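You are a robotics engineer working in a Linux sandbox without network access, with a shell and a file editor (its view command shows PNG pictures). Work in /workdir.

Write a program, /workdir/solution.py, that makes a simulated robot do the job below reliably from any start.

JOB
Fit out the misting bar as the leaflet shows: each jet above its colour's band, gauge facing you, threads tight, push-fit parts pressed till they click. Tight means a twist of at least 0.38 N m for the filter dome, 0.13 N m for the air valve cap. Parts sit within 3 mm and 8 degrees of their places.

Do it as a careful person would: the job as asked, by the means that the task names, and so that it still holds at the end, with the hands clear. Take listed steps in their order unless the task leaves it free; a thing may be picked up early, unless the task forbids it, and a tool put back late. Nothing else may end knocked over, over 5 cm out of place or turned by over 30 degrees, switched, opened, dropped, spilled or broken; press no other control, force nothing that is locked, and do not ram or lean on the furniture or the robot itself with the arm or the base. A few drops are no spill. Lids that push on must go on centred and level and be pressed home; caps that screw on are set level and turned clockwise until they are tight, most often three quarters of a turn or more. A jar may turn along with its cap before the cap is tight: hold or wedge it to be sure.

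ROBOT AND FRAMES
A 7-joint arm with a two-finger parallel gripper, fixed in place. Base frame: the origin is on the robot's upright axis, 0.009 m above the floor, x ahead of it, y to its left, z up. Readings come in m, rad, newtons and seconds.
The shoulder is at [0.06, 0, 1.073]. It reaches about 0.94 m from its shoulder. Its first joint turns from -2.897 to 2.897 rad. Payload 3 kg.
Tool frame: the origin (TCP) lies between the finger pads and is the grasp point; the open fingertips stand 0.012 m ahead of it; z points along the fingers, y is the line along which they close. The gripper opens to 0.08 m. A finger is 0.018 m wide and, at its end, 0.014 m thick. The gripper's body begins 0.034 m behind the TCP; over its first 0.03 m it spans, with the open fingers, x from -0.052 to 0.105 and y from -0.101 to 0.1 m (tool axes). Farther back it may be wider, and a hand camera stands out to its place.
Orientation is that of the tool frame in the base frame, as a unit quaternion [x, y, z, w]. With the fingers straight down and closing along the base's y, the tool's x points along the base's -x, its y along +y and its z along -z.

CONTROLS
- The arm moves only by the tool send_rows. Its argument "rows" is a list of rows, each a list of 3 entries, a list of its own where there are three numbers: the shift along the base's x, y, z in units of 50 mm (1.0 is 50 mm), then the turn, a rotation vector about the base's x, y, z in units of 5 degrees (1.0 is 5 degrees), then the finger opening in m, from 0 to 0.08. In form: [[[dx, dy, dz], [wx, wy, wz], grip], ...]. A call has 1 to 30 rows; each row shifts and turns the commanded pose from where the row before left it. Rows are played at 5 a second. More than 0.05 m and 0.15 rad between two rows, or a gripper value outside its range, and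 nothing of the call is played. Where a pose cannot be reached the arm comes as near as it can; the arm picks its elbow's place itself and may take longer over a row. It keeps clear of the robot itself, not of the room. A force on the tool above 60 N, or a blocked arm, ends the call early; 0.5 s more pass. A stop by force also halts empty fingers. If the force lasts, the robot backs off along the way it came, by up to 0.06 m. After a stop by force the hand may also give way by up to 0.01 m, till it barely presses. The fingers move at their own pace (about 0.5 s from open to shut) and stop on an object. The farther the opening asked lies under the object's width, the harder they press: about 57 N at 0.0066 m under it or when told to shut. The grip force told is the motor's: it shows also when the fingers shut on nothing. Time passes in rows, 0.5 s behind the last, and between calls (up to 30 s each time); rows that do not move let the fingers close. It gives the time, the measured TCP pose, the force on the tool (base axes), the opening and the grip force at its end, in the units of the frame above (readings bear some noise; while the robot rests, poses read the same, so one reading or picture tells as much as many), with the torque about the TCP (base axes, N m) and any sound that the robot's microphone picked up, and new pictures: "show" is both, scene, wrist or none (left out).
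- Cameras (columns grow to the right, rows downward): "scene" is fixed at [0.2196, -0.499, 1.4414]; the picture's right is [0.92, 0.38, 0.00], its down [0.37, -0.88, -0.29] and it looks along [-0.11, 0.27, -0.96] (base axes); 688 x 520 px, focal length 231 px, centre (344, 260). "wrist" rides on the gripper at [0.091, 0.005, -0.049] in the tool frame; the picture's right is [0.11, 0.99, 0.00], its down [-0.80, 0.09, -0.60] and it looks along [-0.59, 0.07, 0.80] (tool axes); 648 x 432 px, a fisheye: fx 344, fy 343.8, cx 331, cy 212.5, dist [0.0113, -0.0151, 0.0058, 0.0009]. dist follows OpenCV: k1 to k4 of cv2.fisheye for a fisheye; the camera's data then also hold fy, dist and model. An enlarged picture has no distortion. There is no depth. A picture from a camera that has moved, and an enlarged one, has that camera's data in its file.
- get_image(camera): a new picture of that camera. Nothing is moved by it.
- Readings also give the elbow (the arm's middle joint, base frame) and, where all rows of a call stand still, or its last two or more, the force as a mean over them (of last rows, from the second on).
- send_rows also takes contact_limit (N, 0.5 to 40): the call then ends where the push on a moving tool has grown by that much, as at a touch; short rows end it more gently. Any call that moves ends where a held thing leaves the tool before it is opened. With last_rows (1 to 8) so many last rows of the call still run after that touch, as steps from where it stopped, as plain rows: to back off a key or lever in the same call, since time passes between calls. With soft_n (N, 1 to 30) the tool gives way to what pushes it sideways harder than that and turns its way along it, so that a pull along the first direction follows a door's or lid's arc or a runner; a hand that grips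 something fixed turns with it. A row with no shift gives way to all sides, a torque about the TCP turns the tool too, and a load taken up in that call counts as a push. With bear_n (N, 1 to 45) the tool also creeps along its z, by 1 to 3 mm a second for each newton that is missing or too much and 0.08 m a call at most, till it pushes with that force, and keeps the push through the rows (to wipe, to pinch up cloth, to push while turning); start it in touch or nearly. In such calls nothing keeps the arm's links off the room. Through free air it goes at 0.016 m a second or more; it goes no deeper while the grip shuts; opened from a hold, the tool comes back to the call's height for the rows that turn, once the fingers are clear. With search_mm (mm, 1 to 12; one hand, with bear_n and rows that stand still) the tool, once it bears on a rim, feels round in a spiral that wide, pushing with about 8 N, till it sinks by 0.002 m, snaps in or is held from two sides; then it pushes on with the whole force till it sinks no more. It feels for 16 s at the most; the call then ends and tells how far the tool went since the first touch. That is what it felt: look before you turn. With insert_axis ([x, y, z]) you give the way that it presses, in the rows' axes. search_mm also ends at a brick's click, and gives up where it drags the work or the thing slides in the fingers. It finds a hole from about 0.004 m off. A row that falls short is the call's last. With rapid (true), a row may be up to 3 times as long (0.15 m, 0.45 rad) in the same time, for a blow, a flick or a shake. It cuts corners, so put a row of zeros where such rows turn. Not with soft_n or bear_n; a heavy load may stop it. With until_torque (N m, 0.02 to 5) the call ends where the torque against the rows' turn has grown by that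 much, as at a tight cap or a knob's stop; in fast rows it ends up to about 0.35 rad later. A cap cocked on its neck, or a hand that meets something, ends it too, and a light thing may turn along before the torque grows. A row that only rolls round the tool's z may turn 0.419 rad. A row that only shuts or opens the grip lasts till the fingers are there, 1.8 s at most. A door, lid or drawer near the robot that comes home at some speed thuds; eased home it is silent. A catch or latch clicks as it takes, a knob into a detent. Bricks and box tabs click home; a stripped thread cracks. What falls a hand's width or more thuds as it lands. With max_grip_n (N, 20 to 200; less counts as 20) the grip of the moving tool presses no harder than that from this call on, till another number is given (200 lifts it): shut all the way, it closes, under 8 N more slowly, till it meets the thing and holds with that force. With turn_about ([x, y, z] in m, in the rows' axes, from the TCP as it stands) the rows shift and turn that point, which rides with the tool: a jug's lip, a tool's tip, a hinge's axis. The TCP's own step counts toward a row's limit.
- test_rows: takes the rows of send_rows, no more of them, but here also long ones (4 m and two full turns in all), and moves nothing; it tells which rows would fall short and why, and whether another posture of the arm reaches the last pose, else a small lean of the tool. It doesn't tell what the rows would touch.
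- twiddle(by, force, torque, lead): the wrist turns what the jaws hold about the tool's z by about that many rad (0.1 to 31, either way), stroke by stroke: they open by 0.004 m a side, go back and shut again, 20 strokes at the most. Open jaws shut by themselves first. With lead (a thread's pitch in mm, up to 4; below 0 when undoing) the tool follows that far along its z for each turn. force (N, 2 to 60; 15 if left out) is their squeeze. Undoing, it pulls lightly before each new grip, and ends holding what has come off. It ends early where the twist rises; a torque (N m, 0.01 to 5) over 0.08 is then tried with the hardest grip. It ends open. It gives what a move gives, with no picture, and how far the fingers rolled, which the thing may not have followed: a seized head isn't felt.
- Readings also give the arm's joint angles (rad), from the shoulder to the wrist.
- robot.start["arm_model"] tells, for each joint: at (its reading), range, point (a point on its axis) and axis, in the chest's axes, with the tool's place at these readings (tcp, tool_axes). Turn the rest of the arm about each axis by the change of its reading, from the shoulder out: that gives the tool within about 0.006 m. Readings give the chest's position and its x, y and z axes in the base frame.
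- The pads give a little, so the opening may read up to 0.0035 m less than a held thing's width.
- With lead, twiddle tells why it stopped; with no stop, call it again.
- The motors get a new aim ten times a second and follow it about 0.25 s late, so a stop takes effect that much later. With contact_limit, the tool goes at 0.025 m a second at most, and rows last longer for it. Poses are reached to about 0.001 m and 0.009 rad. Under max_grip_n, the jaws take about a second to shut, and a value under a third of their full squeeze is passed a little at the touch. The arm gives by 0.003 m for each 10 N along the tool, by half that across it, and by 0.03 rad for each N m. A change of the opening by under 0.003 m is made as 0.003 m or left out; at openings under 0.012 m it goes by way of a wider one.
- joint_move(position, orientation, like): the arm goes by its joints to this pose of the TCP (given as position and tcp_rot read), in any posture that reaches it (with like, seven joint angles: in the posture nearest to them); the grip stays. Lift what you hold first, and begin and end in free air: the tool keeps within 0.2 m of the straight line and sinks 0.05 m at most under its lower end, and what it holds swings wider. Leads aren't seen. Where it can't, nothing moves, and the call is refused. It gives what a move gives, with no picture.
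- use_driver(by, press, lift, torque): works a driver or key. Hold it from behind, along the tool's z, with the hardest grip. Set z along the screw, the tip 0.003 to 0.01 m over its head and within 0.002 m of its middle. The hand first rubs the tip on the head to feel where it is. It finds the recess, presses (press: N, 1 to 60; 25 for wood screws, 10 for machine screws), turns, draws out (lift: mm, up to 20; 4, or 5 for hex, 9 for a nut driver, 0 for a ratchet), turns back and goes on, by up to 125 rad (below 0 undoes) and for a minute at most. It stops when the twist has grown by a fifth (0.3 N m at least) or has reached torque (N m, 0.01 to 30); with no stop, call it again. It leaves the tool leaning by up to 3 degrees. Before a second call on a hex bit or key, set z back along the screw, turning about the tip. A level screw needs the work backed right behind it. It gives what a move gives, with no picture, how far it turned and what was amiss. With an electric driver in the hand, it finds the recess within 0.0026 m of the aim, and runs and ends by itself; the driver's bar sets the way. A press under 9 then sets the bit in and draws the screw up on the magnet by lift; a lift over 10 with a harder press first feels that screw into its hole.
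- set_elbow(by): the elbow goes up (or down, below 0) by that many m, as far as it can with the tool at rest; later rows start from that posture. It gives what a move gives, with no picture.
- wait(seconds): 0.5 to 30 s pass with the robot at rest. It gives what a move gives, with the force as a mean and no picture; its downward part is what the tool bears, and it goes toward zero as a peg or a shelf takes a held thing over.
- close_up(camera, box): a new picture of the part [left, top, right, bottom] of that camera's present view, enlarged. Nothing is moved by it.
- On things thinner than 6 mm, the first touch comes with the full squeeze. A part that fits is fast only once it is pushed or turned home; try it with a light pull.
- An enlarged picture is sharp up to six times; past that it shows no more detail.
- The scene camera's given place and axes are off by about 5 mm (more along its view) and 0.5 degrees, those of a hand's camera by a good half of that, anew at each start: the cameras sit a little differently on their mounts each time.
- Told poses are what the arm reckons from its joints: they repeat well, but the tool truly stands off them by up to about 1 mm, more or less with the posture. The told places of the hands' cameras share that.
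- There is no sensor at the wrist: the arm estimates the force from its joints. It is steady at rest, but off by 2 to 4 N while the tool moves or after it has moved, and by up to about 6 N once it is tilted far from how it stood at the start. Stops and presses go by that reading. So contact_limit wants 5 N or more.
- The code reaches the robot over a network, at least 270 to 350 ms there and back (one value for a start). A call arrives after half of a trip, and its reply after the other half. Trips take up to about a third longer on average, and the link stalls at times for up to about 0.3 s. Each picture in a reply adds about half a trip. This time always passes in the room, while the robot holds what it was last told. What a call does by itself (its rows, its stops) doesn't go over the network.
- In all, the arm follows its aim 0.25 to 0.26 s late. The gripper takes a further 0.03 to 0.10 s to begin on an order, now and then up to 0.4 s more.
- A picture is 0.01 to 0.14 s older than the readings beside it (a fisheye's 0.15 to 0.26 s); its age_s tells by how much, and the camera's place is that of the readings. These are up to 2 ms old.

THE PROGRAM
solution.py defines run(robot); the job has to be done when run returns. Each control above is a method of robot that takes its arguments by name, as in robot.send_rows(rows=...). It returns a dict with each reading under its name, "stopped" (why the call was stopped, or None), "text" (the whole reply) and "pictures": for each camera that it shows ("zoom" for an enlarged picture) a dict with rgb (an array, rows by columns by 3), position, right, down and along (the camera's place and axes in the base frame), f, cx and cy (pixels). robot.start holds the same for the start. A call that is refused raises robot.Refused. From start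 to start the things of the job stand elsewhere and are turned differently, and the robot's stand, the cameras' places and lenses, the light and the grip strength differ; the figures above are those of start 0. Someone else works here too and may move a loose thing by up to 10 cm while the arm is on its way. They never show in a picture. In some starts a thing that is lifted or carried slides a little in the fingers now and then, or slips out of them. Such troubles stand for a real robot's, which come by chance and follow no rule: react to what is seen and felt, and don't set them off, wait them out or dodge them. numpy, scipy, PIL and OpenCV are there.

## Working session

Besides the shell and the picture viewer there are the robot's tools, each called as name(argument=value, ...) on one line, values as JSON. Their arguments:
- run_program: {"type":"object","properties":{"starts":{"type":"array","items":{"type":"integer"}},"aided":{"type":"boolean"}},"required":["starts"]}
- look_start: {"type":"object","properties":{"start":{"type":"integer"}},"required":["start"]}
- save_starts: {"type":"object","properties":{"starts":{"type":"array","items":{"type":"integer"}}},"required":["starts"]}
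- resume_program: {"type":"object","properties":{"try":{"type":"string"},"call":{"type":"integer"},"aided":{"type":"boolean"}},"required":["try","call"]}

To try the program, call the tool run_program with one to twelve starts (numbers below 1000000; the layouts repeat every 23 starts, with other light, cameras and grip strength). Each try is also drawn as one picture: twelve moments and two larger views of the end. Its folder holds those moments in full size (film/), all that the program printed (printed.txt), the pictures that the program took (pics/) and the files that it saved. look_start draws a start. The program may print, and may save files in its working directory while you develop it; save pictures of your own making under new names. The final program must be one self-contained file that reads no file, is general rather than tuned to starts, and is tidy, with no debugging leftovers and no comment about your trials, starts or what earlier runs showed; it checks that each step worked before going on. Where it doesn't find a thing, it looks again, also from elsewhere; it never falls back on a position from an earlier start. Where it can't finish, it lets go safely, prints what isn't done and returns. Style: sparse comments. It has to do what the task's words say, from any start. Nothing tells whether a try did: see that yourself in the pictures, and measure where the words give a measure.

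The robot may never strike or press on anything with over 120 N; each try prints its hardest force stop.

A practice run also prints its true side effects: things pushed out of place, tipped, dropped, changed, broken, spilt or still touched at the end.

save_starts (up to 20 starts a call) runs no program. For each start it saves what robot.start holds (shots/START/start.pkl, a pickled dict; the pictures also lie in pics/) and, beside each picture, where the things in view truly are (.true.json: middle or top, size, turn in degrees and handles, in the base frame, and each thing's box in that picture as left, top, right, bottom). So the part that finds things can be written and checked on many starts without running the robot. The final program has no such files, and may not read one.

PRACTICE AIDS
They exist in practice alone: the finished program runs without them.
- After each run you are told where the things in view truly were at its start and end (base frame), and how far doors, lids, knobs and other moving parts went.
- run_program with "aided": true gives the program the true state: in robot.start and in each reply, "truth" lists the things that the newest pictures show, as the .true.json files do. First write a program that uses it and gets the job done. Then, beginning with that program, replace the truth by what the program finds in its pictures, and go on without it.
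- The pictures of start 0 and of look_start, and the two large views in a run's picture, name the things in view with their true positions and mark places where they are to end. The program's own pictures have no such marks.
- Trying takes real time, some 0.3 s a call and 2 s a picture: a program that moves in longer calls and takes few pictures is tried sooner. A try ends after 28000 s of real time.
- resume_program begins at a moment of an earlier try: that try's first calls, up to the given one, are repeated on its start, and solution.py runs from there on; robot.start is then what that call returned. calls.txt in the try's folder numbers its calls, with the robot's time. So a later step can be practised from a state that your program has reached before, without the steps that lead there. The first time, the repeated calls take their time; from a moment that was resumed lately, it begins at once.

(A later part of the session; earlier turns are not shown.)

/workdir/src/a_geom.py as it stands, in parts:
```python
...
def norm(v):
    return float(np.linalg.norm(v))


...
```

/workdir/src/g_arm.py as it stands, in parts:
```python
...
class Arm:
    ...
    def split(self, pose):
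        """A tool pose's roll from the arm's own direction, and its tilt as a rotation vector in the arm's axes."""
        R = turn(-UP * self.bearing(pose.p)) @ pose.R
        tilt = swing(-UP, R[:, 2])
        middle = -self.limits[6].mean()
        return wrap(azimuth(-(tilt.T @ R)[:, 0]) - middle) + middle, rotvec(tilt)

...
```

run_program(starts=[115,117,118,119,120,124,125,126,127,129,131,137])

```text
start 115: the program ran to its end; ended at 1731 s after 488 calls; force stops 0; side effects: none; picture: runs/052_start115/film.png
truly, at the start (base frame, m): seal ring middle [0.713, -0.156, 0.759], turned -145.0 degrees; valve float middle [0.642, -0.097, 0.75], turned -32.0 degrees; mesh cartridge middle [0.363, -0.66, 0.762], turned 76.0 degrees; filter dome middle [0.546, -0.337, 0.757], turned 113.0 degrees; air valve cap middle [0.309, -0.766, 0.744], turned -134.0 degrees; small pressure gauge middle [0.602, -0.261, 0.765], turned -2.0 degrees; mist riser middle [0.484, -0.48, 0.778], turned 50.0 degrees; mist riser middle [0.43, -0.512, 0.778], turned -162.0 degrees; mist riser middle [0.375, -0.545, 0.778], turned 144.0 degrees; mist riser middle [0.321, -0.577, 0.778], turned 145.0 degrees; blue jet middle [0.205, -0.612, 0.74], turned -54.0 degrees; orange jet middle [0.39, -0.334, 0.74], turned 43.0 degrees; green jet middle [0.554, -0.686, 0.74], turned -119.0 degrees; red jet middle [0.59, -0.586, 0.74], turned -75.0 degrees; mist spreader middle [0.496, -0.232, 0.74], turned 120.0 degrees; mist spreader middle [0.553, -0.137, 0.74], turned 151.0 degrees
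truly, at the end (base frame, m): seal ring middle [0.735, -0.322, 0.794], turned -143.0 degrees; valve float middle [0.459, -0.635, 0.804], turned -73.0 degrees; filter dome middle [0.736, -0.322, 0.83], turned -72.0 degrees; air valve cap middle [0.46, -0.635, 0.816], turned -10.0 degrees; small pressure gauge middle [0.687, -0.378, 0.814], turned -132.0 degrees; mist riser middle [0.641, -0.429, 0.82], turned 67.0 degrees; mist riser middle [0.596, -0.48, 0.82], turned -143.0 degrees; mist riser middle [0.551, -0.532, 0.82], turned 148.0 degrees; mist riser middle [0.505, -0.583, 0.82], turned 163.0 degrees; blue jet middle [0.641, -0.429, 0.869], turned 142.0 degrees; orange jet middle [0.596, -0.48, 0.869], turned 139.0 degrees; green jet middle [0.72, -0.725, 0.74], turned -176.0 degrees; red jet middle [0.651, -0.637, 0.74], turned -71.0 degrees; mist spreader middle [0.496, -0.232, 0.74], turned 120.0 degrees; mist spreader middle [0.553, -0.137, 0.74], turned 151.0 degrees; mist spreader middle [0.506, -0.294, 0.74], turned -141.0 degrees
the green jet is not where it was expected
the red jet has slipped out of the fingers
the green jet is not where it was expected
there is no room to grip the green jet
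there is no room to grip the green jet
there is no room to grip the green jet
there is no room to grip the green jet
there is no room to grip the green jet
there is no room to grip the green jet
there is no room to grip the green jet
there is no room to grip the green jet
there is no room to grip the green jet
there is no room to grip the green jet
there is no room to grip the green jet
there is no room to grip the green jet
FAILED green jet
Not fitted: green jet, red jet, spreader, spreader, spreader, spreader

start 117: the program ran to its end; ended at 1173 s after 522 calls; force stops 0; side effects: mb top is still touched; picture: runs/052_start117/film.png
truly, at the start (base frame, m): seal ring middle [0.176, 0.351, 0.77], turned 7.0 degrees; valve float middle [0.409, 0.31, 0.761], turned -28.0 degrees; mesh cartridge middle [-0.037, 0.38, 0.773], turned 113.0 degrees; filter dome middle [0.096, 0.553, 0.769], turned 103.0 degrees; air valve cap middle [0.365, 0.339, 0.756], turned -6.0 degrees; small pressure gauge middle [0.148, 0.434, 0.754], turned -131.0 degrees; mist riser middle [0.516, 0.442, 0.788], turned -5.0 degrees; mist riser middle [0.575, 0.454, 0.788], turned 46.0 degrees; mist riser middle [0.633, 0.467, 0.788], turned 125.0 degrees; mist riser middle [0.692, 0.479, 0.788], turned -86.0 degrees; blue jet middle [0.788, 0.382, 0.752], turned -32.0 degrees; orange jet middle [0.571, 0.504, 0.752], turned -143.0 degrees; green jet middle [0.496, 0.316, 0.752], turned 124.0 degrees; red jet middle [0.45, 0.524, 0.752], turned 33.0 degrees; mist spreader middle [0.31, 0.506, 0.753], turned -92.0 degrees; mist spreader middle [0.308, 0.392, 0.753], turned 62.0 degrees
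truly, at the end (base frame, m): seal ring middle [0.209, 0.568, 0.803], turned -9.0 degrees; filter dome middle [0.209, 0.567, 0.838], turned 42.0 degrees; air valve cap middle [0.602, 0.595, 0.824], turned 117.0 degrees; small pressure gauge middle [0.278, 0.572, 0.822], turned 4.0 degrees; mist riser middle [0.343, 0.577, 0.828], turned 14.0 degrees; mist riser middle [0.408, 0.582, 0.828], turned 65.0 degrees; mist riser middle [0.473, 0.586, 0.828], turned 143.0 degrees; mist riser middle [0.537, 0.591, 0.828], turned -67.0 degrees; blue jet middle [0.343, 0.577, 0.874], turned -166.0 degrees; orange jet middle [0.408, 0.582, 0.874], turned -178.0 degrees; green jet middle [0.473, 0.586, 0.874], turned -116.0 degrees; red jet middle [0.537, 0.591, 0.874], turned -82.0 degrees; mist spreader middle [0.31, 0.506, 0.753], turned -92.0 degrees; mist spreader middle [0.343, 0.577, 0.891], turned 97.0 degrees; mist spreader middle [0.263, 0.458, 0.976], turned 35.0 degrees; mist spreader middle [0.715, 0.549, 0.753], turned 161.0 degrees
the spreader is not where it was expected
the arm did not get through (out of reach)
the arm did not get through (out of reach)
the arm did not get through (out of reach)
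the arm did not get through (out of reach)
FAILED spreader
the arm did not get through (out of reach)
the arm did not get through (out of reach)
the arm did not get through (out of reach)
the arm did not get through (out of reach)
the arm did not get through (out of reach)
the arm did not get through (out of reach)
the arm did not get through (out of reach)
the arm did not get through (out of reach)
Not fitted: spreader, spreader, spreader

start 118: the program ran to its end; ended at 1207 s after 556 calls; force stops 0; side effects: none; picture: runs/052_start118/film.png
truly, at the start (base frame, m): seal ring middle [0.166, 0.582, 0.774], turned -35.0 degrees; valve float middle [0.824, 0.191, 0.765], turned 90.0 degrees; mesh cartridge middle [0.426, 0.494, 0.777], turned 105.0 degrees; filter dome middle [0.064, 0.715, 0.772], turned -63.0 degrees; air valve cap middle [0.311, 0.552, 0.76], turned -58.0 degrees; small pressure gauge middle [0.309, 0.452, 0.758], turned -59.0 degrees; mist riser middle [0.49, 0.378, 0.791], turned -175.0 degrees; mist riser middle [0.544, 0.352, 0.791], turned -165.0 degrees; mist riser middle [0.597, 0.327, 0.791], turned -59.0 degrees; mist riser middle [0.651, 0.301, 0.791], turned -27.0 degrees; blue jet middle [0.771, 0.436, 0.756], turned 178.0 degrees; orange jet middle [0.635, 0.166, 0.756], turned -147.0 degrees; green jet middle [0.425, 0.272, 0.756], turned -25.0 degrees; red jet middle [0.775, 0.338, 0.756], turned 69.0 degrees; mist spreader middle [0.33, 0.363, 0.756], turned -57.0 degrees; mist spreader middle [0.457, 0.427, 0.756], turned -145.0 degrees
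truly, at the end (base frame, m): seal ring middle [0.338, 0.67, 0.807], turned -35.0 degrees; filter dome middle [0.338, 0.67, 0.841], turned -11.0 degrees; air valve cap middle [0.661, 0.448, 0.827], turned 85.0 degrees; small pressure gauge middle [0.395, 0.631, 0.826], turned -34.0 degrees; mist riser middle [0.449, 0.594, 0.831], turned -164.0 degrees; mist riser middle [0.502, 0.558, 0.831], turned -154.0 degrees; mist riser middle [0.555, 0.521, 0.831], turned -32.0 degrees; mist riser middle [0.608, 0.485, 0.831], turned -16.0 degrees; blue jet middle [0.449, 0.594, 0.877], turned -158.0 degrees; orange jet middle [0.502, 0.558, 0.877], turned -125.0 degrees; green jet middle [0.555, 0.521, 0.877], turned -140.0 degrees; red jet middle [0.608, 0.485, 0.877], turned -139.0 degrees; mist spreader middle [0.555, 0.521, 0.894], turned -62.0 degrees; mist spreader middle [0.608, 0.485, 0.894], turned -105.0 degrees; mist spreader middle [0.502, 0.558, 0.894], turned 92.0 degrees; mist spreader middle [0.449, 0.594, 0.894], turned -41.0 degrees
The misting bar is fitted out.

start 119: the program ran to its end; ended at 1459 s after 663 calls; force stops 0; side effects: none; picture: runs/052_start119/film.png
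truly, at the start (base frame, m): seal ring middle [0.352, 0.424, 0.767], turned 98.0 degrees; valve float middle [0.916, 0.115, 0.758], turned 69.0 degrees; mesh cartridge middle [0.523, 0.174, 0.77], turned -152.0 degrees; filter dome middle [0.5, 0.26, 0.765], turned -122.0 degrees; air valve cap middle [0.721, -0.138, 0.753], turned -141.0 degrees; small pressure gauge middle [0.377, 0.638, 0.752], turned 70.0 degrees; mist riser middle [0.562, 0.12, 0.783], turned -58.0 degrees; mist riser middle [0.595, 0.075, 0.783], turned -51.0 degrees; mist riser middle [0.628, 0.029, 0.783], turned 117.0 degrees; mist riser middle [0.661, -0.016, 0.783], turned 173.0 degrees; blue jet middle [0.373, 0.273, 0.749], turned 155.0 degrees; orange jet middle [0.837, 0.043, 0.749], turned -124.0 degrees; green jet middle [0.926, -0.022, 0.749], turned 94.0 degrees; red jet middle [0.722, 0.328, 0.749], turned -97.0 degrees; mist spreader middle [0.742, 0.032, 0.75], turned 137.0 degrees; mist spreader middle [0.653, 0.118, 0.75], turned -59.0 degrees
truly, at the end (base frame, m): seal ring middle [0.572, 0.448, 0.798], turned 87.0 degrees; filter dome middle [0.572, 0.448, 0.83], turned -178.0 degrees; air valve cap middle [0.765, 0.132, 0.817], turned 157.0 degrees; small pressure gauge middle [0.606, 0.392, 0.816], turned -58.0 degrees; mist riser middle [0.638, 0.34, 0.821], turned -41.0 degrees; mist riser middle [0.733, 0.184, 0.821], turned -35.0 degrees; mist riser middle [0.67, 0.288, 0.821], turned 148.0 degrees; mist riser middle [0.701, 0.236, 0.821], turned -171.0 degrees; blue jet middle [0.638, 0.34, 0.864], turned -115.0 degrees; orange jet middle [0.67, 0.288, 0.864], turned -114.0 degrees; green jet middle [0.701, 0.236, 0.865], turned 163.0 degrees; red jet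 middle [0.733, 0.184, 0.864], turned -165.0 degrees; mist spreader middle [0.701, 0.236, 0.881], turned 122.0 degrees; mist spreader middle [0.67, 0.288, 0.88], turned -43.0 degrees; mist spreader middle [0.638, 0.34, 0.88], turned -116.0 degrees; mist spreader middle [0.733, 0.184, 0.88], turned -94.0 degrees
the dome does not go into its place
The misting bar is fitted out.

start 120: the program ran to its end; ended at 1201 s after 523 calls; force stops 0; side effects: none; picture: runs/052_start120/film.png
truly, at the start (base frame, m): seal ring middle [0.236, 0.414, 0.762], turned 1.0 degrees; valve float middle [0.705, -0.029, 0.753], turned -30.0 degrees; mesh cartridge middle [0.412, 0.301, 0.766], turned 119.0 degrees; filter dome middle [0.257, 0.231, 0.76], turned -86.0 degrees; air valve cap middle [0.797, -0.128, 0.747], turned 127.0 degrees; small pressure gauge middle [0.335, 0.332, 0.769], turned -96.0 degrees; mist riser middle [0.514, 0.133, 0.781], turned 48.0 degrees; mist riser middle [0.547, 0.077, 0.781], turned 23.0 degrees; mist riser middle [0.58, 0.021, 0.781], turned 65.0 degrees; mist riser middle [0.613, -0.035, 0.781], turned 82.0 degrees; blue jet middle [0.763, -0.058, 0.742], turned -169.0 degrees; orange jet middle [0.567, -0.144, 0.742], turned -73.0 degrees; green jet middle [0.504, 0.28, 0.751], turned 65.0 degrees; red jet middle [0.441, -0.011, 0.742], turned -19.0 degrees; mist spreader middle [0.459, 0.217, 0.743], turned 28.0 degrees; mist spreader middle [0.397, 0.028, 0.743], turned 101.0 degrees
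truly, at the end (base frame, m): seal ring middle [0.439, 0.434, 0.798], turned -12.0 degrees; filter dome middle [0.439, 0.434, 0.835], turned -71.0 degrees; air valve cap middle [0.683, 0.083, 0.82], turned 57.0 degrees; small pressure gauge middle [0.482, 0.371, 0.819], turned -55.0 degrees; mist riser middle [0.522, 0.314, 0.825], turned 68.0 degrees; mist riser middle [0.562, 0.256, 0.825], turned 43.0 degrees; mist riser middle [0.602, 0.198, 0.825], turned 84.0 degrees; mist riser middle [0.643, 0.141, 0.825], turned 101.0 degrees; blue jet middle [0.522, 0.314, 0.875], turned -143.0 degrees; orange jet middle [0.562, 0.256, 0.875], turned -149.0 degrees; green jet middle [0.602, 0.198, 0.875], turned 156.0 degrees; red jet middle [0.643, 0.141, 0.875], turned -148.0 degrees; mist spreader middle [0.522, 0.314, 0.893], turned 33.0 degrees; mist spreader middle [0.602, 0.198, 0.893], turned 121.0 degrees; mist spreader middle [0.562, 0.256, 0.893], turned 144.0 degrees; mist spreader middle [0.643, 0.141, 0.893], turned 119.0 degrees
the arm did not get through (out of reach)
the arm did not get through (out of reach)
the arm did not get through (out of reach)
the arm did not get through (out of reach)
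The misting bar is fitted out.

start 124: the program ran to its end; ended at 1245 s after 604 calls; force stops 0; side effects: none; picture: runs/052_start124/film.png
truly, at the start (base frame, m): seal ring middle [0.197, 0.564, 0.765], turned 119.0 degrees; valve float middle [0.751, 0.277, 0.756], turned 105.0 degrees; mesh cartridge middle [0.302, 0.615, 0.768], turned 166.0 degrees; filter dome middle [0.254, 0.795, 0.763], turned 77.0 degrees; air valve cap middle [0.443, 0.434, 0.75], turned -41.0 degrees; small pressure gauge middle [0.147, 0.764, 0.749], turned 1.0 degrees; mist riser middle [0.49, 0.391, 0.783], turned 136.0 degrees; mist riser middle [0.529, 0.344, 0.783], turned 84.0 degrees; mist riser middle [0.568, 0.297, 0.783], turned -20.0 degrees; mist riser middle [0.607, 0.25, 0.783], turned 122.0 degrees; blue jet middle [0.664, 0.247, 0.746], turned 13.0 degrees; orange jet middle [0.327, 0.439, 0.746], turned 51.0 degrees; green jet middle [0.71, 0.137, 0.746], turned -63.0 degrees; red jet middle [0.378, 0.269, 0.746], turned -167.0 degrees; mist spreader middle [0.397, 0.458, 0.747], turned 168.0 degrees; mist spreader middle [0.33, 0.536, 0.747], turned -178.0 degrees
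truly, at the end (base frame, m): seal ring middle [0.374, 0.682, 0.799], turned 96.0 degrees; filter dome middle [0.374, 0.681, 0.834], turned -169.0 degrees; air valve cap middle [0.648, 0.387, 0.819], turned -164.0 degrees; small pressure gauge middle [0.423, 0.629, 0.818], turned -47.0 degrees; mist riser middle [0.468, 0.581, 0.824], turned 148.0 degrees; mist riser middle [0.513, 0.532, 0.824], turned 97.0 degrees; mist riser middle [0.558, 0.484, 0.824], turned -28.0 degrees; mist riser middle [0.603, 0.435, 0.824], turned 135.0 degrees; blue jet middle [0.468, 0.581, 0.87], turned -88.0 degrees; orange jet middle [0.513, 0.532, 0.87], turned -138.0 degrees; green jet middle [0.558, 0.484, 0.87], turned -137.0 degrees; red jet middle [0.603, 0.435, 0.87], turned -152.0 degrees; mist spreader middle [0.468, 0.581, 0.888], turned 165.0 degrees; mist spreader middle [0.513, 0.532, 0.888], turned 180.0 degrees; mist spreader middle [0.558, 0.484, 0.888], turned 166.0 degrees; mist spreader middle [0.603, 0.435, 0.888], turned 178.0 degrees
The misting bar is fitted out.

start 125: the program ran to its end; ended at 1150 s after 502 calls; force stops 0; side effects: none; picture: runs/052_start125/film.png
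truly, at the start (base frame, m): seal ring middle [0.339, 0.692, 0.757], turned -79.0 degrees; valve float middle [0.556, 0.017, 0.748], turned -149.0 degrees; mesh cartridge middle [0.401, 0.367, 0.759], turned -10.0 degrees; filter dome middle [0.423, 0.761, 0.755], turned -36.0 degrees; air valve cap middle [0.712, 0.201, 0.743], turned 169.0 degrees; small pressure gauge middle [0.409, 0.549, 0.742], turned -38.0 degrees; mist riser middle [0.479, 0.32, 0.773], turned -65.0 degrees; mist riser middle [0.503, 0.27, 0.773], turned -65.0 degrees; mist riser middle [0.526, 0.219, 0.773], turned -65.0 degrees; mist riser middle [0.549, 0.169, 0.773], turned -65.0 degrees; blue jet middle [0.383, 0.168, 0.739], turned 102.0 degrees; orange jet middle [0.337, 0.522, 0.739], turned 51.0 degrees; green jet middle [0.594, 0.301, 0.747], turned 107.0 degrees; red jet middle [0.52, 0.39, 0.74], turned 22.0 degrees; mist spreader middle [0.354, 0.305, 0.74], turned 58.0 degrees; mist spreader middle [0.518, 0.512, 0.74], turned -52.0 degrees
truly, at the end (base frame, m): seal ring middle [0.558, 0.616, 0.787], turned -114.0 degrees; filter dome middle [0.558, 0.616, 0.819], turned -115.0 degrees; air valve cap middle [0.636, 0.26, 0.806], turned -158.0 degrees; small pressure gauge middle [0.572, 0.553, 0.805], turned -78.0 degrees; mist riser middle [0.584, 0.494, 0.81], turned -68.0 degrees; mist riser middle [0.61, 0.377, 0.81], turned -53.0 degrees; mist riser middle [0.597, 0.436, 0.81], turned -53.0 degrees; mist riser middle [0.623, 0.318, 0.81], turned -52.0 degrees; blue jet middle [0.584, 0.494, 0.852], turned -137.0 degrees; orange jet middle [0.597, 0.436, 0.852], turned -171.0 degrees; green jet middle [0.61, 0.377, 0.852], turned -136.0 degrees; red jet middle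 [0.623, 0.318, 0.852], turned 175.0 degrees; mist spreader middle [0.61, 0.377, 0.868], turned 55.0 degrees; mist spreader middle [0.623, 0.318, 0.868], turned -39.0 degrees; mist spreader middle [0.597, 0.436, 0.868], turned 135.0 degrees; mist spreader middle [0.584, 0.494, 0.868], turned -81.0 degrees
the red jet has slipped out of the fingers
The misting bar is fitted out.

start 126: the program ran to its end; ended at 1308 s after 632 calls; force stops 0; side effects: none; picture: runs/052_start126/film.png
truly, at the start (base frame, m): seal ring middle [0.356, 0.582, 0.766], turned 120.0 degrees; valve float middle [0.606, 0.304, 0.758], turned -140.0 degrees; mesh cartridge middle [0.521, 0.612, 0.769], turned 158.0 degrees; filter dome middle [0.483, 0.443, 0.764], turned 10.0 degrees; air valve cap middle [0.542, 0.327, 0.752], turned 166.0 degrees; small pressure gauge middle [0.436, 0.323, 0.751], turned 19.0 degrees; mist riser middle [0.621, 0.249, 0.783], turned -118.0 degrees; mist riser middle [0.646, 0.197, 0.783], turned -42.0 degrees; mist riser middle [0.671, 0.145, 0.783], turned -93.0 degrees; mist riser middle [0.696, 0.093, 0.783], turned 118.0 degrees; blue jet middle [0.841, 0.016, 0.748], turned -121.0 degrees; orange jet middle [0.789, 0.133, 0.748], turned -32.0 degrees; green jet middle [0.498, 0.217, 0.748], turned 42.0 degrees; red jet middle [0.532, 0.171, 0.748], turned -81.0 degrees; mist spreader middle [0.508, 0.298, 0.749], turned -13.0 degrees; mist spreader middle [0.692, 0.302, 0.757], turned 38.0 degrees
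truly, at the end (base frame, m): seal ring middle [0.571, 0.529, 0.798], turned 83.0 degrees; filter dome middle [0.571, 0.528, 0.831], turned -59.0 degrees; air valve cap middle [0.795, 0.222, 0.818], turned -74.0 degrees; small pressure gauge middle [0.611, 0.474, 0.816], turned -54.0 degrees; mist riser middle [0.648, 0.424, 0.822], turned -96.0 degrees; mist riser middle [0.685, 0.373, 0.822], turned -37.0 degrees; mist riser middle [0.721, 0.323, 0.822], turned -72.0 degrees; mist riser middle [0.758, 0.273, 0.822], turned 140.0 degrees; blue jet middle [0.648, 0.424, 0.866], turned -155.0 degrees; orange jet middle [0.685, 0.373, 0.866], turned -144.0 degrees; green jet middle [0.721, 0.323, 0.866], turned 168.0 degrees; red jet middle [0.758, 0.273, 0.866], turned 140.0 degrees; mist spreader middle [0.685, 0.373, 0.882], turned -22.0 degrees; mist spreader middle [0.648, 0.424, 0.882], turned -122.0 degrees; mist spreader middle [0.721, 0.323, 0.882], turned -167.0 degrees; mist spreader middle [0.758, 0.273, 0.882], turned -174.0 degrees
the ring has slipped out of the fingers
the red jet has slipped out of the fingers
there is no room to grip the red jet
The misting bar is fitted out.

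start 127: the program ran to its end; ended at 1101 s after 489 calls; force stops 0; side effects: none; picture: runs/052_start127/film.png
truly, at the start (base frame, m): seal ring middle [0.113, 0.577, 0.756], turned 153.0 degrees; valve float middle [0.476, 0.386, 0.747], turned -47.0 degrees; mesh cartridge middle [0.071, 0.741, 0.759], turned -75.0 degrees; filter dome middle [0.264, 0.571, 0.754], turned -12.0 degrees; air valve cap middle [0.644, 0.347, 0.742], turned 114.0 degrees; small pressure gauge middle [0.13, 0.668, 0.741], turned 110.0 degrees; mist riser middle [0.359, 0.373, 0.773], turned -136.0 degrees; mist riser middle [0.404, 0.337, 0.773], turned 62.0 degrees; mist riser middle [0.449, 0.301, 0.773], turned 130.0 degrees; mist riser middle [0.494, 0.265, 0.773], turned 150.0 degrees; blue jet middle [0.366, 0.289, 0.752], turned 127.0 degrees; orange jet middle [0.219, 0.463, 0.738], turned 66.0 degrees; green jet middle [0.333, 0.469, 0.738], turned -27.0 degrees; red jet middle [0.55, 0.174, 0.738], turned 137.0 degrees; mist spreader middle [0.186, 0.42, 0.739], turned -58.0 degrees; mist spreader middle [0.303, 0.396, 0.739], turned 95.0 degrees
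truly, at the end (base frame, m): seal ring middle [0.278, 0.683, 0.788], turned 135.0 degrees; filter dome middle [0.279, 0.683, 0.821], turned 112.0 degrees; air valve cap middle [0.552, 0.42, 0.807], turned 13.0 degrees; small pressure gauge middle [0.327, 0.636, 0.806], turned -44.0 degrees; mist riser middle [0.372, 0.593, 0.811], turned -120.0 degrees; mist riser middle [0.417, 0.55, 0.811], turned 79.0 degrees; mist riser middle [0.462, 0.507, 0.811], turned 147.0 degrees; mist riser middle [0.507, 0.463, 0.811], turned 166.0 degrees; blue jet middle [0.372, 0.593, 0.856], turned 142.0 degrees; orange jet middle [0.417, 0.55, 0.856], turned -100.0 degrees; green jet middle [0.462, 0.507, 0.856], turned -149.0 degrees; red jet middle [0.507, 0.463, 0.856], turned -104.0 degrees; mist spreader middle [0.417, 0.55, 0.872], turned -72.0 degrees; mist spreader middle [0.462, 0.507, 0.872], turned 35.0 degrees; mist spreader middle [0.372, 0.593, 0.872], turned -39.0 degrees; mist spreader middle [0.507, 0.463, 0.872], turned -103.0 degrees
The misting bar is fitted out.

start 129: the program ran to its end; ended at 1015 s after 430 calls; force stops 0; side effects: none; picture: runs/052_start129/film.png
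truly, at the start (base frame, m): seal ring middle [0.342, 0.42, 0.773], turned 151.0 degrees; valve float middle [0.504, 0.19, 0.765], turned -164.0 degrees; mesh cartridge middle [0.752, -0.012, 0.776], turned -65.0 degrees; filter dome middle [0.487, 0.603, 0.771], turned -83.0 degrees; air valve cap middle [0.843, -0.025, 0.759], turned -36.0 degrees; small pressure gauge middle [0.331, 0.529, 0.758], turned 125.0 degrees; mist riser middle [0.636, 0.191, 0.79], turned 68.0 degrees; mist riser middle [0.669, 0.145, 0.79], turned -146.0 degrees; mist riser middle [0.702, 0.099, 0.79], turned 54.0 degrees; mist riser middle [0.734, 0.052, 0.79], turned -157.0 degrees; blue jet middle [0.64, -0.063, 0.756], turned -92.0 degrees; green jet middle [0.824, 0.022, 0.756], turned 8.0 degrees; red jet middle [0.813, 0.111, 0.756], turned -66.0 degrees; mist spreader middle [0.581, 0.294, 0.756], turned 4.0 degrees; mist spreader middle [0.513, 0.274, 0.756], turned -4.0 degrees; mist spreader middle [0.45, 0.126, 0.756], turned -56.0 degrees
truly, at the end (base frame, m): seal ring middle [0.534, 0.503, 0.804], turned 157.0 degrees; filter dome middle [0.534, 0.503, 0.837], turned 82.0 degrees; air valve cap middle [0.745, 0.194, 0.824], turned -133.0 degrees; small pressure gauge middle [0.571, 0.448, 0.822], turned -56.0 degrees; mist riser middle [0.606, 0.397, 0.828], turned 88.0 degrees; mist riser middle [0.641, 0.346, 0.828], turned -141.0 degrees; mist riser middle [0.675, 0.295, 0.828], turned 74.0 degrees; mist riser middle [0.71, 0.245, 0.828], turned -137.0 degrees; blue jet middle [0.606, 0.397, 0.871], turned 123.0 degrees; orange jet middle [0.641, 0.346, 0.871], turned -89.0 degrees; green jet middle [0.675, 0.295, 0.871], turned -138.0 degrees; red jet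 middle [0.71, 0.245, 0.871], turned -112.0 degrees; mist spreader middle [0.675, 0.295, 0.887], turned 9.0 degrees; mist spreader middle [0.606, 0.397, 0.887], turned 2.0 degrees; mist spreader middle [0.641, 0.346, 0.887], turned -52.0 degrees; mist spreader middle [0.71, 0.245, 0.887], turned 94.0 degrees
the blue jet is not where it was expected
The misting bar is fitted out.

start 131: the program ran to its end; ended at 1166 s after 512 calls; force stops 0; side effects: none; picture: runs/052_start131/film.png
truly, at the start (base frame, m): seal ring middle [0.049, 0.551, 0.76], turned 144.0 degrees; valve float middle [0.515, 0.274, 0.75], turned 56.0 degrees; mesh cartridge middle [0.141, 0.703, 0.763], turned -57.0 degrees; filter dome middle [-0.049, 0.63, 0.758], turned 36.0 degrees; air valve cap middle [0.591, 0.12, 0.744], turned -120.0 degrees; small pressure gauge middle [0.307, 0.472, 0.742], turned 0.0 degrees; mist riser middle [0.332, 0.371, 0.779], turned -76.0 degrees; mist riser middle [0.379, 0.326, 0.779], turned -77.0 degrees; mist riser middle [0.425, 0.281, 0.779], turned -156.0 degrees; mist riser middle [0.471, 0.236, 0.779], turned -141.0 degrees; blue jet middle [0.354, 0.163, 0.74], turned 112.0 degrees; orange jet middle [0.253, 0.262, 0.74], turned 30.0 degrees; green jet middle [0.501, 0.179, 0.74], turned 20.0 degrees; red jet middle [0.155, 0.604, 0.74], turned -120.0 degrees; mist spreader middle [0.185, 0.442, 0.74], turned 65.0 degrees; mist spreader middle [0.258, 0.517, 0.74], turned 5.0 degrees
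truly, at the end (base frame, m): seal ring middle [0.243, 0.676, 0.795], turned 136.0 degrees; filter dome middle [0.244, 0.676, 0.833], turned 4.0 degrees; air valve cap middle [0.525, 0.356, 0.817], turned -45.0 degrees; small pressure gauge middle [0.293, 0.62, 0.816], turned -48.0 degrees; mist riser middle [0.34, 0.567, 0.822], turned -64.0 degrees; mist riser middle [0.386, 0.514, 0.822], turned -65.0 degrees; mist riser middle [0.432, 0.461, 0.822], turned -145.0 degrees; mist riser middle [0.478, 0.409, 0.822], turned -129.0 degrees; blue jet middle [0.34, 0.567, 0.872], turned -138.0 degrees; orange jet middle [0.386, 0.514, 0.872], turned -173.0 degrees; green jet middle [0.432, 0.461, 0.872], turned -93.0 degrees; red jet middle [0.478, 0.409, 0.872], turned -134.0 degrees; mist spreader middle [0.34, 0.567, 0.89], turned 61.0 degrees; mist spreader middle [0.386, 0.514, 0.89], turned 31.0 degrees; mist spreader middle [0.432, 0.461, 0.89], turned -111.0 degrees; mist spreader middle [0.478, 0.409, 0.89], turned 38.0 degrees
The misting bar is fitted out.

start 137: the program ran to its end; ended at 1351 s after 567 calls; force stops 0; side effects: none; picture: runs/052_start137/film.png
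truly, at the start (base frame, m): seal ring middle [0.191, 0.573, 0.768], turned -39.0 degrees; valve float middle [0.596, 0.145, 0.759], turned -130.0 degrees; mesh cartridge middle [0.307, 0.688, 0.771], turned -124.0 degrees; filter dome middle [0.316, 0.821, 0.766], turned -13.0 degrees; air valve cap middle [0.655, 0.127, 0.753], turned 141.0 degrees; small pressure gauge middle [0.435, 0.542, 0.756], turned -62.0 degrees; mist riser middle [0.489, 0.398, 0.787], turned 156.0 degrees; mist riser middle [0.535, 0.355, 0.787], turned -54.0 degrees; mist riser middle [0.582, 0.311, 0.787], turned 116.0 degrees; mist riser middle [0.628, 0.267, 0.787], turned -137.0 degrees; blue jet middle [0.507, 0.432, 0.749], turned 112.0 degrees; orange jet middle [0.649, 0.331, 0.749], turned -174.0 degrees; green jet middle [0.488, 0.226, 0.749], turned 104.0 degrees; red jet middle [0.536, 0.404, 0.748], turned 32.0 degrees; mist spreader middle [0.313, 0.62, 0.749], turned 22.0 degrees; mist spreader middle [0.182, 0.496, 0.749], turned 88.0 degrees
truly, at the end (base frame, m): seal ring middle [0.414, 0.648, 0.803], turned -79.0 degrees; filter dome middle [0.414, 0.648, 0.84], turned -40.0 degrees; air valve cap middle [0.716, 0.356, 0.825], turned -150.0 degrees; small pressure gauge middle [0.468, 0.596, 0.823], turned -44.0 degrees; mist riser middle [0.517, 0.548, 0.829], turned 157.0 degrees; mist riser middle [0.567, 0.5, 0.829], turned -38.0 degrees; mist riser middle [0.617, 0.452, 0.829], turned 132.0 degrees; mist riser middle [0.666, 0.404, 0.829], turned -136.0 degrees; blue jet middle [0.517, 0.548, 0.878], turned 47.0 degrees; orange jet middle [0.567, 0.5, 0.878], turned -129.0 degrees; green jet middle [0.617, 0.452, 0.878], turned -75.0 degrees; red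 jet middle [0.666, 0.404, 0.878], turned -26.0 degrees; mist spreader middle [0.617, 0.452, 0.896], turned 52.0 degrees; mist spreader middle [0.567, 0.5, 0.896], turned 74.0 degrees; mist spreader middle [0.517, 0.548, 0.896], turned 82.0 degrees; mist spreader middle [0.666, 0.404, 0.896], turned -110.0 degrees
the blue jet is not where it was expected
there is no room to grip the blue jet
there is no room to grip the blue jet
The misting bar is fitted out.
```

```bash
cd /workdir; cat dev/ln.sh dev/ev.sh; n=$(grep -a -n -m1 "did not get" runs/052_start117/log.txt | cut -d: -f1); sed -n "$((n-34)),$((n+14))p" runs/052_start117/log.txt | sed 's/  */ /g' | cut -c1-190
```

```text
# ln.sh run from to : log lines between calls
awk -v a=$2 -v b=$3 'match($0,/#[0-9]+/){n=substr($0,RSTART+1,RLENGTH-1)+0} n>=a&&n<=b' /workdir/runs/$1/log.txt | sed -E "s/ send [0-9]+//; s/'//g; s/contact_limit: /c/; s/max_grip_n: /g/; s/ t[0-9]+ / /; s/\. / /g; s/\.\]/]/g; s/ +/ /g; s/SETBACK/SB/; s/the //g" | cut -c1-150
# ev.sh run from to : perception events
sh /workdir/dev/ln.sh $1 ${2:-0} ${3:-9999} | grep -E "hold|lowered|sight|seat|==|SB|extra|snap|FAIL|Error" | cut -c1-${4:-125}
 #464 send 2 {'max_grip_n': 40} t1069 [ -47.8 -182.3 20.2] F [0. 0. 2.] w19.4 g36.7 
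 #465 send 6 {'contact_limit': 40} t1071 [ -47.9 -182. 43.4] F [ 0. -1. -1.] w19.4 g37.1 
 #466 send 29 t1078 [ 0.9 0.5 173. ] F [-1. 0. 1.] w19.4 g36.8 
 hold#467 spreader 0.88 d [ 0.42 0.19 -0.39] rot [-0.16 -0.06 0.17] grip [0.42 0.19 2.81]
 mouth#468 [0.34 0.06 0.16] q [ 1.22 0.47 -0.11 1.84 0.07 0.84 -0.12]
 #469 send 3 t1080 [ 0.8 0.1 169.8] F [-1. -0. 2.] w19.4 g36.6 
 #470 send 5 {'contact_limit': 8} t1082 [ 0.5 0.8 164.4] F [-0. 0. 2.] w19.4 g36.5 TOUCH 
 #471 send 2 t1083 [ 1.7 0.7 164.3] F [-5. -1. 6.] w19.4 g36.5 
 #472 send 2 t1085 [ 1.4 1.4 164.4] F [-4. -4. 7.] w18.5 g36.8 
 #473 send 2 t1086 [ 0.7 1.4 164.1] F [-1. -4. 6.] w18.5 g36.4 
 #474 send 2 t1088 [ -0.4 0.5 161.5] F [ 3. -0. 1.] w18.5 g36.5 
 #475 send 2 t1089 [ -0.2 0.4 161.5] F [ 1. -0. 1.] w18.5 g36.2 
 #476 send 3 {'contact_limit': 10} t1090 [ 0.1 0.8 159. ] F [ 0. -1. 5.] w18.5 g36.7 
 lowered#476: calls 7 tool-lowest [-0.6 0.4 1.2] allowed 3.0 lean 0
 #477 send 4 t1092 [ -0.1 0.6 158.9] F [ 1. -0. 11.] w18.5 g36.9 
 #478 send 4 t1093 [ 0.2 0.7 158.8] F [-0. -1. 20.] w18.5 g36.9 
 #479 send 4 t1095 [ 0.4 0.4 157.8] F [-1. -2. 28.] w18.5 g36.2 snap 
 #480 send 5 t1097 [ 0.7 0.3 157.9] F [-2. -1. 3.] w19.4 g41.8 
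 #481 send 2 {'max_grip_n': 200} t1098 [ 0.6 0.2 156.6] F [-0. -0. 1.] w29.3 g0.0 
 #482 send 6 t1100 [ 1. -0. 202.3] F [-1. -1. -1.] w29.3 g0.0 
 seat#483 spreader 0.84 [ 0.3 -0.1 137.8] tilt 0.2 az 5 moved [ 0.3 -0.1 -0.1]
FILLED spreader
== #483 slot 15 spreader [-91.6 -62.1 -4.7] tilt 6.0 az -124
 #484 send 16 t1106 [-92.7 -64.8 58.3] F [-1. 1. 2.] w45.3 g0.1 
 sight#485 spreader 0.85 [-92.2 -64.6 18.6] tilt 179.0 az 92 moved [-0.6 -2.5 23.3]
 #486 send 5 t1108 [-92.7 -64.7 139.2] F [-1. -0. 1.] w45.3 g0.0 
 #487 send 29 t1115 [-90.6 -67.4 62.1] F [-3. 0. 3.] w45.3 g0.1 
 sight#488 spreader 0.90 [-92.3 -65.2 18.4] tilt 179.4 az -53 moved [-0.1 -0.6 -0.2]
 #489 send 4 t1117 [-92.5 -66.9 50. ] F [-1. 2. 3.] w36.3 g0.1 
 #490 send 7 {'contact_limit': 9} t1120 [-91.6 -67.1 22.1] F [-2. 0. 4.] w36.3 g0.0 
 #491 send 2 {'max_grip_n': 40} t1122 [-91.6 -67. 22. ] F [-2. -1. 5.] w15.0 g36.5 
 #492 send 6 {'contact_limit': 40} t1124 [-91.5 -66.9 46. ] F [-3. 1. 1.] w13.2 g40.1 
 #493 send 30 t1130 [-100.4 -113.2 77.4] F [-3. 1. 2.] w13.2 g39.6 
 extra {'out of reach, approached as far as the arm can': 'row 26 (row 26: joint 5, 7 at its end (1 is at the shoulder); short by 0.002 m and 0.122 rad)'} q [ 0.16 0.77 0.93 2.08 2.85 -0.23 
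SETBACK advance the arm did not get through (out of reach)
 #494 send 2 t1131 [-100.4 -113.2 77.2] F [-2. 1. 2.] w13.2 g40.2 
 #495 send 8 {'contact_limit': 20} t1133 [ -99.3 -114.6 98.8] F [-1. 3. 1.] w13.2 g40.5 
 extra {'out of reach, approached as far as the arm can': 'row 6 (row 6: joint 5, 7 at its end (1 is at the shoulder); short by 0.006 m and 0.017 rad)'} q [ 0.11 0.74 0.99 2.09 2.85 -0.26 2.
 #496 send 30 t1134 [ -98.1 -114.7 100.1] F [-2. 1. 2.] w13.2 g40.7 
 extra {'out of reach, approached as far as the arm can': 'row 3 (row 3: joint 5, 7 at its end (1 is at the shoulder); short by 0.008 m and 0.052 rad)'} q [ 0.1 0.76 0.99 2.08 2.85 -0.28 2.0
 #497 send 2 t1136 [ -98. -114.7 100.1] F [-2. 1. 1.] w13.2 g40.0 
 #498 send 8 {'contact_limit': 20} t1138 [ -96.2 -116.2 121.7] F [-2. 1. 0.] w13.2 g39.4 
 extra {'out of reach, approached as far as the arm can': 'row 6 (row 6: joint 5, 7 at its end (1 is at the shoulder); short by 0.006 m and 0.017 rad)'} q [ 0.05 0.74 1.05 2.08 2.87 -0.32 2.
 #499 send 18 t1139 [ -95.4 -115.9 122.4] F [-2. -0. -0.] w13.2 g39.8 
 extra {'out of reach, approached as far as the arm can': 'row 3 (row 3: joint 5, 7 at its end (1 is at the shoulder); short by 0.016 m and 0.105 rad)'} q [ 0.05 0.74 1.06 2.08 2.86 -0.32 2.
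 #500 send 2 t1140 [ -95.4 -115.9 122.4] F [-2. -0. -0.] w13.2 g40.1 
 #501 send 8 {'contact_limit': 20} t1142 [ -93.5 -117.4 144.4] F [-2. 1. 0.] w13.2 g40.5 
 extra {'out of reach, approached as far as the arm can': 'row 6 (row 6: joint 5, 7 at its end (1 is at the shoulder); short by 0.006 m and 0.017 rad)'} q [-0.01 0.72 1.11 2.08 2.88 -0.36 2.
 #502 send 19 t1144 [ -93.1 -117.7 144.9] F [-1. 0. 0.] w13.2 g40.0 
```

```bash
cd /workdir && n=$(grep -a -n -m1 "did not get" runs/052_start120/log.txt | cut -d: -f1); sed -n "$((n-12)),$((n+8))p" runs/052_start120/log.txt | sed 's/  */ /g' | cut -c1-190; grep -a "mouth#" runs/052_start120/log.txt | sed 's/  */ /g' | tail -8
```

```text
 #145 send 3 t316 [280.6 -0.3 134.6] F [ 1. 1. -0.] w55.4 g0.0 
 #146 send 9 {'contact_limit': 9} t318 [280.4 0.3 97.4] F [1. 1. 1.] w55.4 g0.1 
 #147 send 2 {'max_grip_n': 40} t320 [280.5 0.2 97.5] F [2. 1. 1.] w39.9 g37.5 
 #148 twid 0 {'by': 20, 'force': 35, 'lead': 2.5, 'torque': 0.35} t381 [281. 1.1 93.2] F [1. 1. 1.] w61.1 g0.2 the twist at the wrist rose to the torque asked for 13.998
 #149 send 2 {'max_grip_n': 200} t383 [281. 1.1 93.2] F [1. 1. 1.] w70.9 g0.1 
 #150 send 6 t385 [281. 1. 137.8] F [ 1. 1. -0.] w70.9 g0.1 
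 seat#151 cap 0.99 [280.6 1. 74.3] tilt 0.5 az 133 moved [-0.2 1. 1.1]
FILLED cap
== #151 slot 4 dome [ -64. -236.2 23.7] tilt 88.9 az -120
 #152 send 30 t393 [ -21.6 -226. 131. ] F [1. 3. 1.] w68.0 g0.1 
 #153 send 11 t395 [ -75.8 -267.1 130.3] F [ 3. 2. -0.] w68.0 g0.0 
 extra {'out of reach, approached as far as the arm can': "row 6 (row 6: the arm would meet the robot's body; short by 0.013 m and 0.122 rad)"} q [ 0.55 -0.27 0.47 3.03 -1.78 0.51 -0.38]
SETBACK advance the arm did not get through (out of reach)
 #154 send 2 t396 [ -75.8 -267. 130.2] F [ 3. 2. -0.] w68.0 g0.0 
 #155 send 2 {'max_grip_n': 200} t397 [ -75.8 -267. 130.2] F [ 3. 2. -0.] w68.0 g0.1 
 #156 send 8 {'contact_limit': 20} t398 [ -75.7 -267.4 131. ] F [ 2. 2. -0.] w68.0 g0.0 
 extra {'out of reach, approached as far as the arm can': "row 1 (row 1: the arm would meet the robot's body; short by 0.004 m and 0.0 rad)"} q [ 0.55 -0.28 0.47 3.04 -1.77 0.5 -0.38]
 #157 send 30 t405 [ -0.4 -76.7 299.3] F [ 1. 1. -1.] w68.0 g0.1 
 #158 send 2 t406 [ -0.4 -76.7 299.3] F [ 1. 1. -1.] w68.0 g0.0 
 #159 send 2 {'max_grip_n': 200} t407 [ -0.4 -76.7 299.3] F [ 1. 1. -1.] w68.0 g0.1 
 #160 send 8 t410 [ -0.6 -79.1 329.2] F [ 1. -0. -1.] w68.0 g0.0 
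 mouth#306 [-0.18 -0.11 0.37] q [ 1.78 0.64 -1.02 2.55 0.22 -0.32 0.7 ]
 mouth#336 [-1.12 -0.65 -0.73] q [-0.89 0.85 1.19 2.53 -0.02 -0.23 -1.15]
 mouth#367 [-0.05 -0.39 -0.12] q [ 0.34 0.27 -0.02 2.3 2.04 0.47 -2.46]
 mouth#396 [-0.4 -0.08 -0.44] q [-0.29 0.4 0.58 2.13 2.17 0.1 -2.56]
 mouth#412 [-0.26 0.12 -0.11] q [ 0.1 0.27 0.5 2.18 -0.19 0.73 0.04]
 mouth#429 [-0.26 0.23 0.1 ] q [ 0.05 0.28 0.42 2.15 -0.16 0.74 0.16]
 mouth#446 [-0.47 0.49 -0.22] q [-0.2 0.34 0.57 2.11 -0.26 0.77 0.11]
 mouth#489 [-0.13 0.48 -0.21] q [-0.23 0.38 0.48 2.03 -0.24 0.79 0.24]
```

```bash
cd /workdir && grep -a -n "green jet\|red jet" runs/052_start115/log.txt | sed 's/  */ /g' | cut -c1-130 | head -16; sh dev/ln.sh 052_start115 30 62
```

```text
26:SETBACK sight the green jet is not where it was expected
27: sight#52 green jet 0.00 [267. 109.2 7.9] tilt 89.1 az -167 moved [0. 0. 0.]
35: sight#61 red jet 0.97 [138.2 74.6 8.1] tilt 89.5 az -33 moved [ 0.1 -0.3 0.3]
44: sight#69 red jet 0.96 [140.9 76.3 8.5] tilt 89.6 az -29 moved [ 5.9 -9.9 0.4]
46: sight#71 red jet 0.96 [141.2 76.2 8.6] tilt 89.5 az -29 moved [ 0.3 -0.1 0.1]
54: sight#78 red jet 0.98 [137.1 81.5 8.6] tilt 89.6 az -30 moved [ 1.2 -2.1 0. ]
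57: sight#81 red jet 0.97 [136.7 81.6 8.1] tilt 90.1 az -29 moved [-0.4 0.1 -0.5]
65:SETBACK check_hold the red jet has slipped out of the fingers
410:== #392 slot 12 green jet [171.6 135.2 8.2] tilt 91.1 az 74
412:SETBACK sight the green jet is not where it was expected
413: sight#394 green jet 0.00 [168.5 136.1 8.5] tilt 91.6 az 68 moved [-3.1 0.9 0.3]
417:== #397 slot 12 green jet None
419:SETBACK advance there is no room to grip the green jet
422:== #401 slot 12 green jet [158. 243.1 8.8] tilt 91.2 az 47
423:SETBACK advance there is no room to grip the green jet
434:== #419 slot 12 green jet [158. 243.1 8.8] tilt 91.2 az 47
 #30 [149.1 -30.4 327.4] F [ 1 -0 0] w80.0 g0.1 
 #32 [359.6 -48.9 319.2] F [ 2 -0 1] w80.0 g0.0 
 #34 [ 391.9 -139.9 332.4] F [-1 -1 1] w80.0 g0.0 
 #36 [ 143.3 -152.4 332.5] F [-0 -0 -0] w80.0 g0.1 
 #38 [-100.7 -169.2 332.2] F [-0 -2 0] w80.0 g0.0 
 #40 [-338.6 -183.7 332.3] F [ 0 -1 -1] w80.0 g0.0 
 #42 [-214.6 -20.1 319.8] F [ 1 -1 2] w80.0 g0.0 
 #44 [-46.5 -5.5 332.6] F [-0 -2 1] w80.0 g0.1 
 #46 [182 -8 332.5] F [ 1 -1 1] w80.0 g0.0 
 #48 [433.8 -67.6 319.7] F [-0 -0 1] w80.0 g0.0 
 dial [-0.37 0.19]
 #50 [251.8 104.4 82.4] F [ 1 -1 1] w45.0 g0.1 
 #51 [251.4 104 57 ] F [ 3 -0 -0] w45.0 g0.1 
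SB sight green jet is not where it was expected
 sight#52 green jet 0.00 [267 109.2 7.9] tilt 89.1 az -167 moved [0 0 0]
 #53 [251.4 104 57.1] F [ 3 -0 -0] w45.0 g0.0 
 #54 {g200} [251.4 104 57.1] F [ 3 -0 -0] w45.0 g0.0 
 #55 {c20} [251 104.3 89.3] F [ 1 1 -0] w45.0 g0.1 
 #56 [251.5 103.9 117.2] F [ 1 -0 0] w45.0 g0.1 
 #57 [217 33.1 226 ] F [ 1 -1 0] w80.0 g0.0 
 #58 [215.9 30.5 231.3] F [ 0 -1 1] w80.0 g0.0 
 #60 [130.5 54.2 164.5] F [ 0 -1 -0] w80.0 g0.1 
 sight#61 red jet 0.97 [138.2 74.6 8.1] tilt 89.5 az -33 moved [ 0.1 -0.3 0.3]
 #62 [152.5 65.8 59.1] F [ 0 -1 2] w0.0 g30.1 
```

```bash
cd /workdir && sh dev/ev.sh 052_start117 0 75 | head -14; for s in 125 126; do n=$(grep -a -n -m1 "red jet has slipped" runs/052_start$s/log.txt | cut -d: -f1); sed -n "$((n-6)),$((n+0))p" runs/052_start$s/log.txt | sed 's/  */ /g' | cut -c1-150; done
```

```text
 sight#35 spreader 0.81 [-99.3 -28.7 7.2] tilt 0.3 az 38 moved [ 0.7 0.2 -0.3]
SB sight spreader is not where it was expected
 sight#44 spreader 0.48 [-90.9 -66.2 9 ] tilt 77.1 az 89 moved [ 2.8 -26.8 1.8]
== #49 slot 0 float [ 46.6 -271.7 -0.6] tilt 0.2 az 164
 sight#51 float 1.00 [ 47.2 -271.6 0 ] tilt 0.2 az 10 moved [0.6 0.1 0.6]
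 hold#58 float 0.99 d [ 0.2 -0.23 0.08] rot [-0.27 -0 0.04] grip [ 0.2 -0.23 3.27]
 lowered#61: calls 1 tool-lowest [-0.2 -0.6 -0.3] allowed 1.5 lean 8
 seat#64 float 0.98 [260 -0.1 52.1] tilt 0.2 az -90 moved [ 0.1 -0.1 0.1]
== #64 slot 1 ring [-183.5 -214 24.9] tilt 1.3 az -133
 sight#66 ring 0.95 [-182.3 -214 25.2] tilt 0.4 az 45 moved [1.2 0 0.3]
 sight#68 ring 0.98 [-182.3 -214.3 25.3] tilt 0.3 az 74 moved [ 0 -0.3 0.1]
 #380 send 3 t921 [ 59. -171.4 42.4] F [-1. -1. 0.] w31.3 g0.1 
 #381 send 7 {'contact_limit': 9} t924 [ 59.1 -169. 16.7] F [-0. -2. 1.] w31.3 g0.1 
 #382 send 2 {'max_grip_n': 200} t925 [ 58.8 -169.2 16.8] F [-0. -3. 0.] w14.2 g64.0 
 #383 send 6 {'contact_limit': 40} t927 [ 58.7 -169.3 40. ] F [-1. -4. -1.] w14.2 g64.1 
 #384 send 30 t930 [ 87.8 -131.6 151.4] F [-1. -3. 0.] w0.0 g45.5 stopped in row 14: the held thing left the tool thud 
 #385 send 22 t936 [184.7 -7.1 138.9] F [ 0. -2. 0.] w0.0 g46.0 
SETBACK check_hold the red jet has slipped out of the fingers
 #516 send 3 t1061 [ 133.7 -241.2 45.5] F [ 0. -2. 1.] w23.8 g0.1 
 #517 send 7 {'contact_limit': 9} t1063 [ 133.2 -241.9 18.9] F [-1. -0. 2.] w23.8 g0.1 
 #518 send 2 {'max_grip_n': 200} t1065 [ 133.2 -241.7 18.9] F [-0. 0. 4.] w14.6 g55.4 
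 #519 send 6 {'contact_limit': 40} t1067 [ 132.7 -242.2 42.9] F [ 0. -1. -0.] w14.6 g54.8 
 #520 send 30 t1071 [ 162.2 -107.2 156.2] F [-1. 1. 2.] w0.0 g42.1 stopped in row 20: the held thing left the tool thud 
 #521 send 12 t1074 [184.6 -10.7 144.5] F [ 1. 4. -2.] w0.0 g42.1 
SETBACK check_hold the red jet has slipped out of the fingers
```

```bash
cd /workdir && cat > dev/jets.py <<'E'
import glob,re,sys,numpy as np
np.set_printoptions(precision=1,suppress=True,linewidth=200)
num=lambda s:[float(x) for x in s.split()]
rows=[]
for f in sorted(glob.glob('/workdir/runs/0*/log.txt')):
    run=f.split('/')[-2]
    if run[:3] not in sys.argv[2:]: continue
    g=None
    for l in open(f):
        m=re.match(r"  #\d+ send 2 \{'max_grip_n': (200|40|25|30)\} t\d+ \[(.*?)\] F .* w(\S+) g(\S+)",l)
        if m and float(m[4])>15 and float(m[3])>1: g=(num(m[2])[2],float(m[3]),float(m[4]))
        if g and sys.argv[1] in l:
            m=re.match(r' hold#.* d \[(.*?)\] rot \[(.*?)\] grip \[(.*?)\]',l)
            if m: rows.append([*g,*num(m[1]),*num(m[2]),*num(m[3])]); g=None
            elif 'slipped' in l: print('SLIP',run,g); g=None
R=np.array(rows); print(len(R),'z w g d rot grip'); print(np.percentile(R,[2,10,50,90,98],axis=0))
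print(R[np.linalg.norm(R[:,3:6],axis=1)+abs(R[:,7])/4>2.5])
E
python dev/jets.py jet 035 038 044 052
```

```text
SLIP 035_start15 (17.4, 28.2, 32.8)
SLIP 044_start67 (16.0, 14.4, 55.3)
SLIP 052_start115 (14.2, 31.4, 41.8)
SLIP 052_start125 (16.8, 14.2, 64.0)
SLIP 052_start126 (18.9, 14.6, 55.4)
257 z w g d rot grip
[[12.9 14.1 31.2 -1.2 -0.6 -1.  -0.7 -2.5 -0.5 -6.5 -1.3  4.2]
 [13.3 14.3 32.9 -0.7 -0.3 -0.6 -0.2 -0.4 -0.2 -5.4 -0.5  5. ]
 [16.  15.5 50.9  0.  -0.   0.1  0.  -0.   0.  -3.4 -0.1  7.1]
 [18.2 27.9 64.1  0.7  0.3  0.7  0.2  0.1  0.2  1.   0.4  8.7]
 [26.7 31.9 66.5  0.9  0.5  1.   0.5  1.   1.3  3.1  1.8 10.5]]
[[ 25.6  21.9  54.2  -1.    2.2  -1.   -0.5  -4.1   2.6  -6.5   1.2   9.1]
 [ 25.2  22.1  39.9  -1.1   1.8  -0.8  -0.5  -3.9   2.9  -6.5   0.9   9.3]
 [ 16.8  15.6  62.4  -3.4  -1.    2.6   0.2  -4.5  -0.3  -1.2   0.2  10.6]
 [ 15.4  15.4  64.3  -1.8  -0.1   1.7   0.3 -14.3  -0.3   0.4   1.8   9.4]]
```

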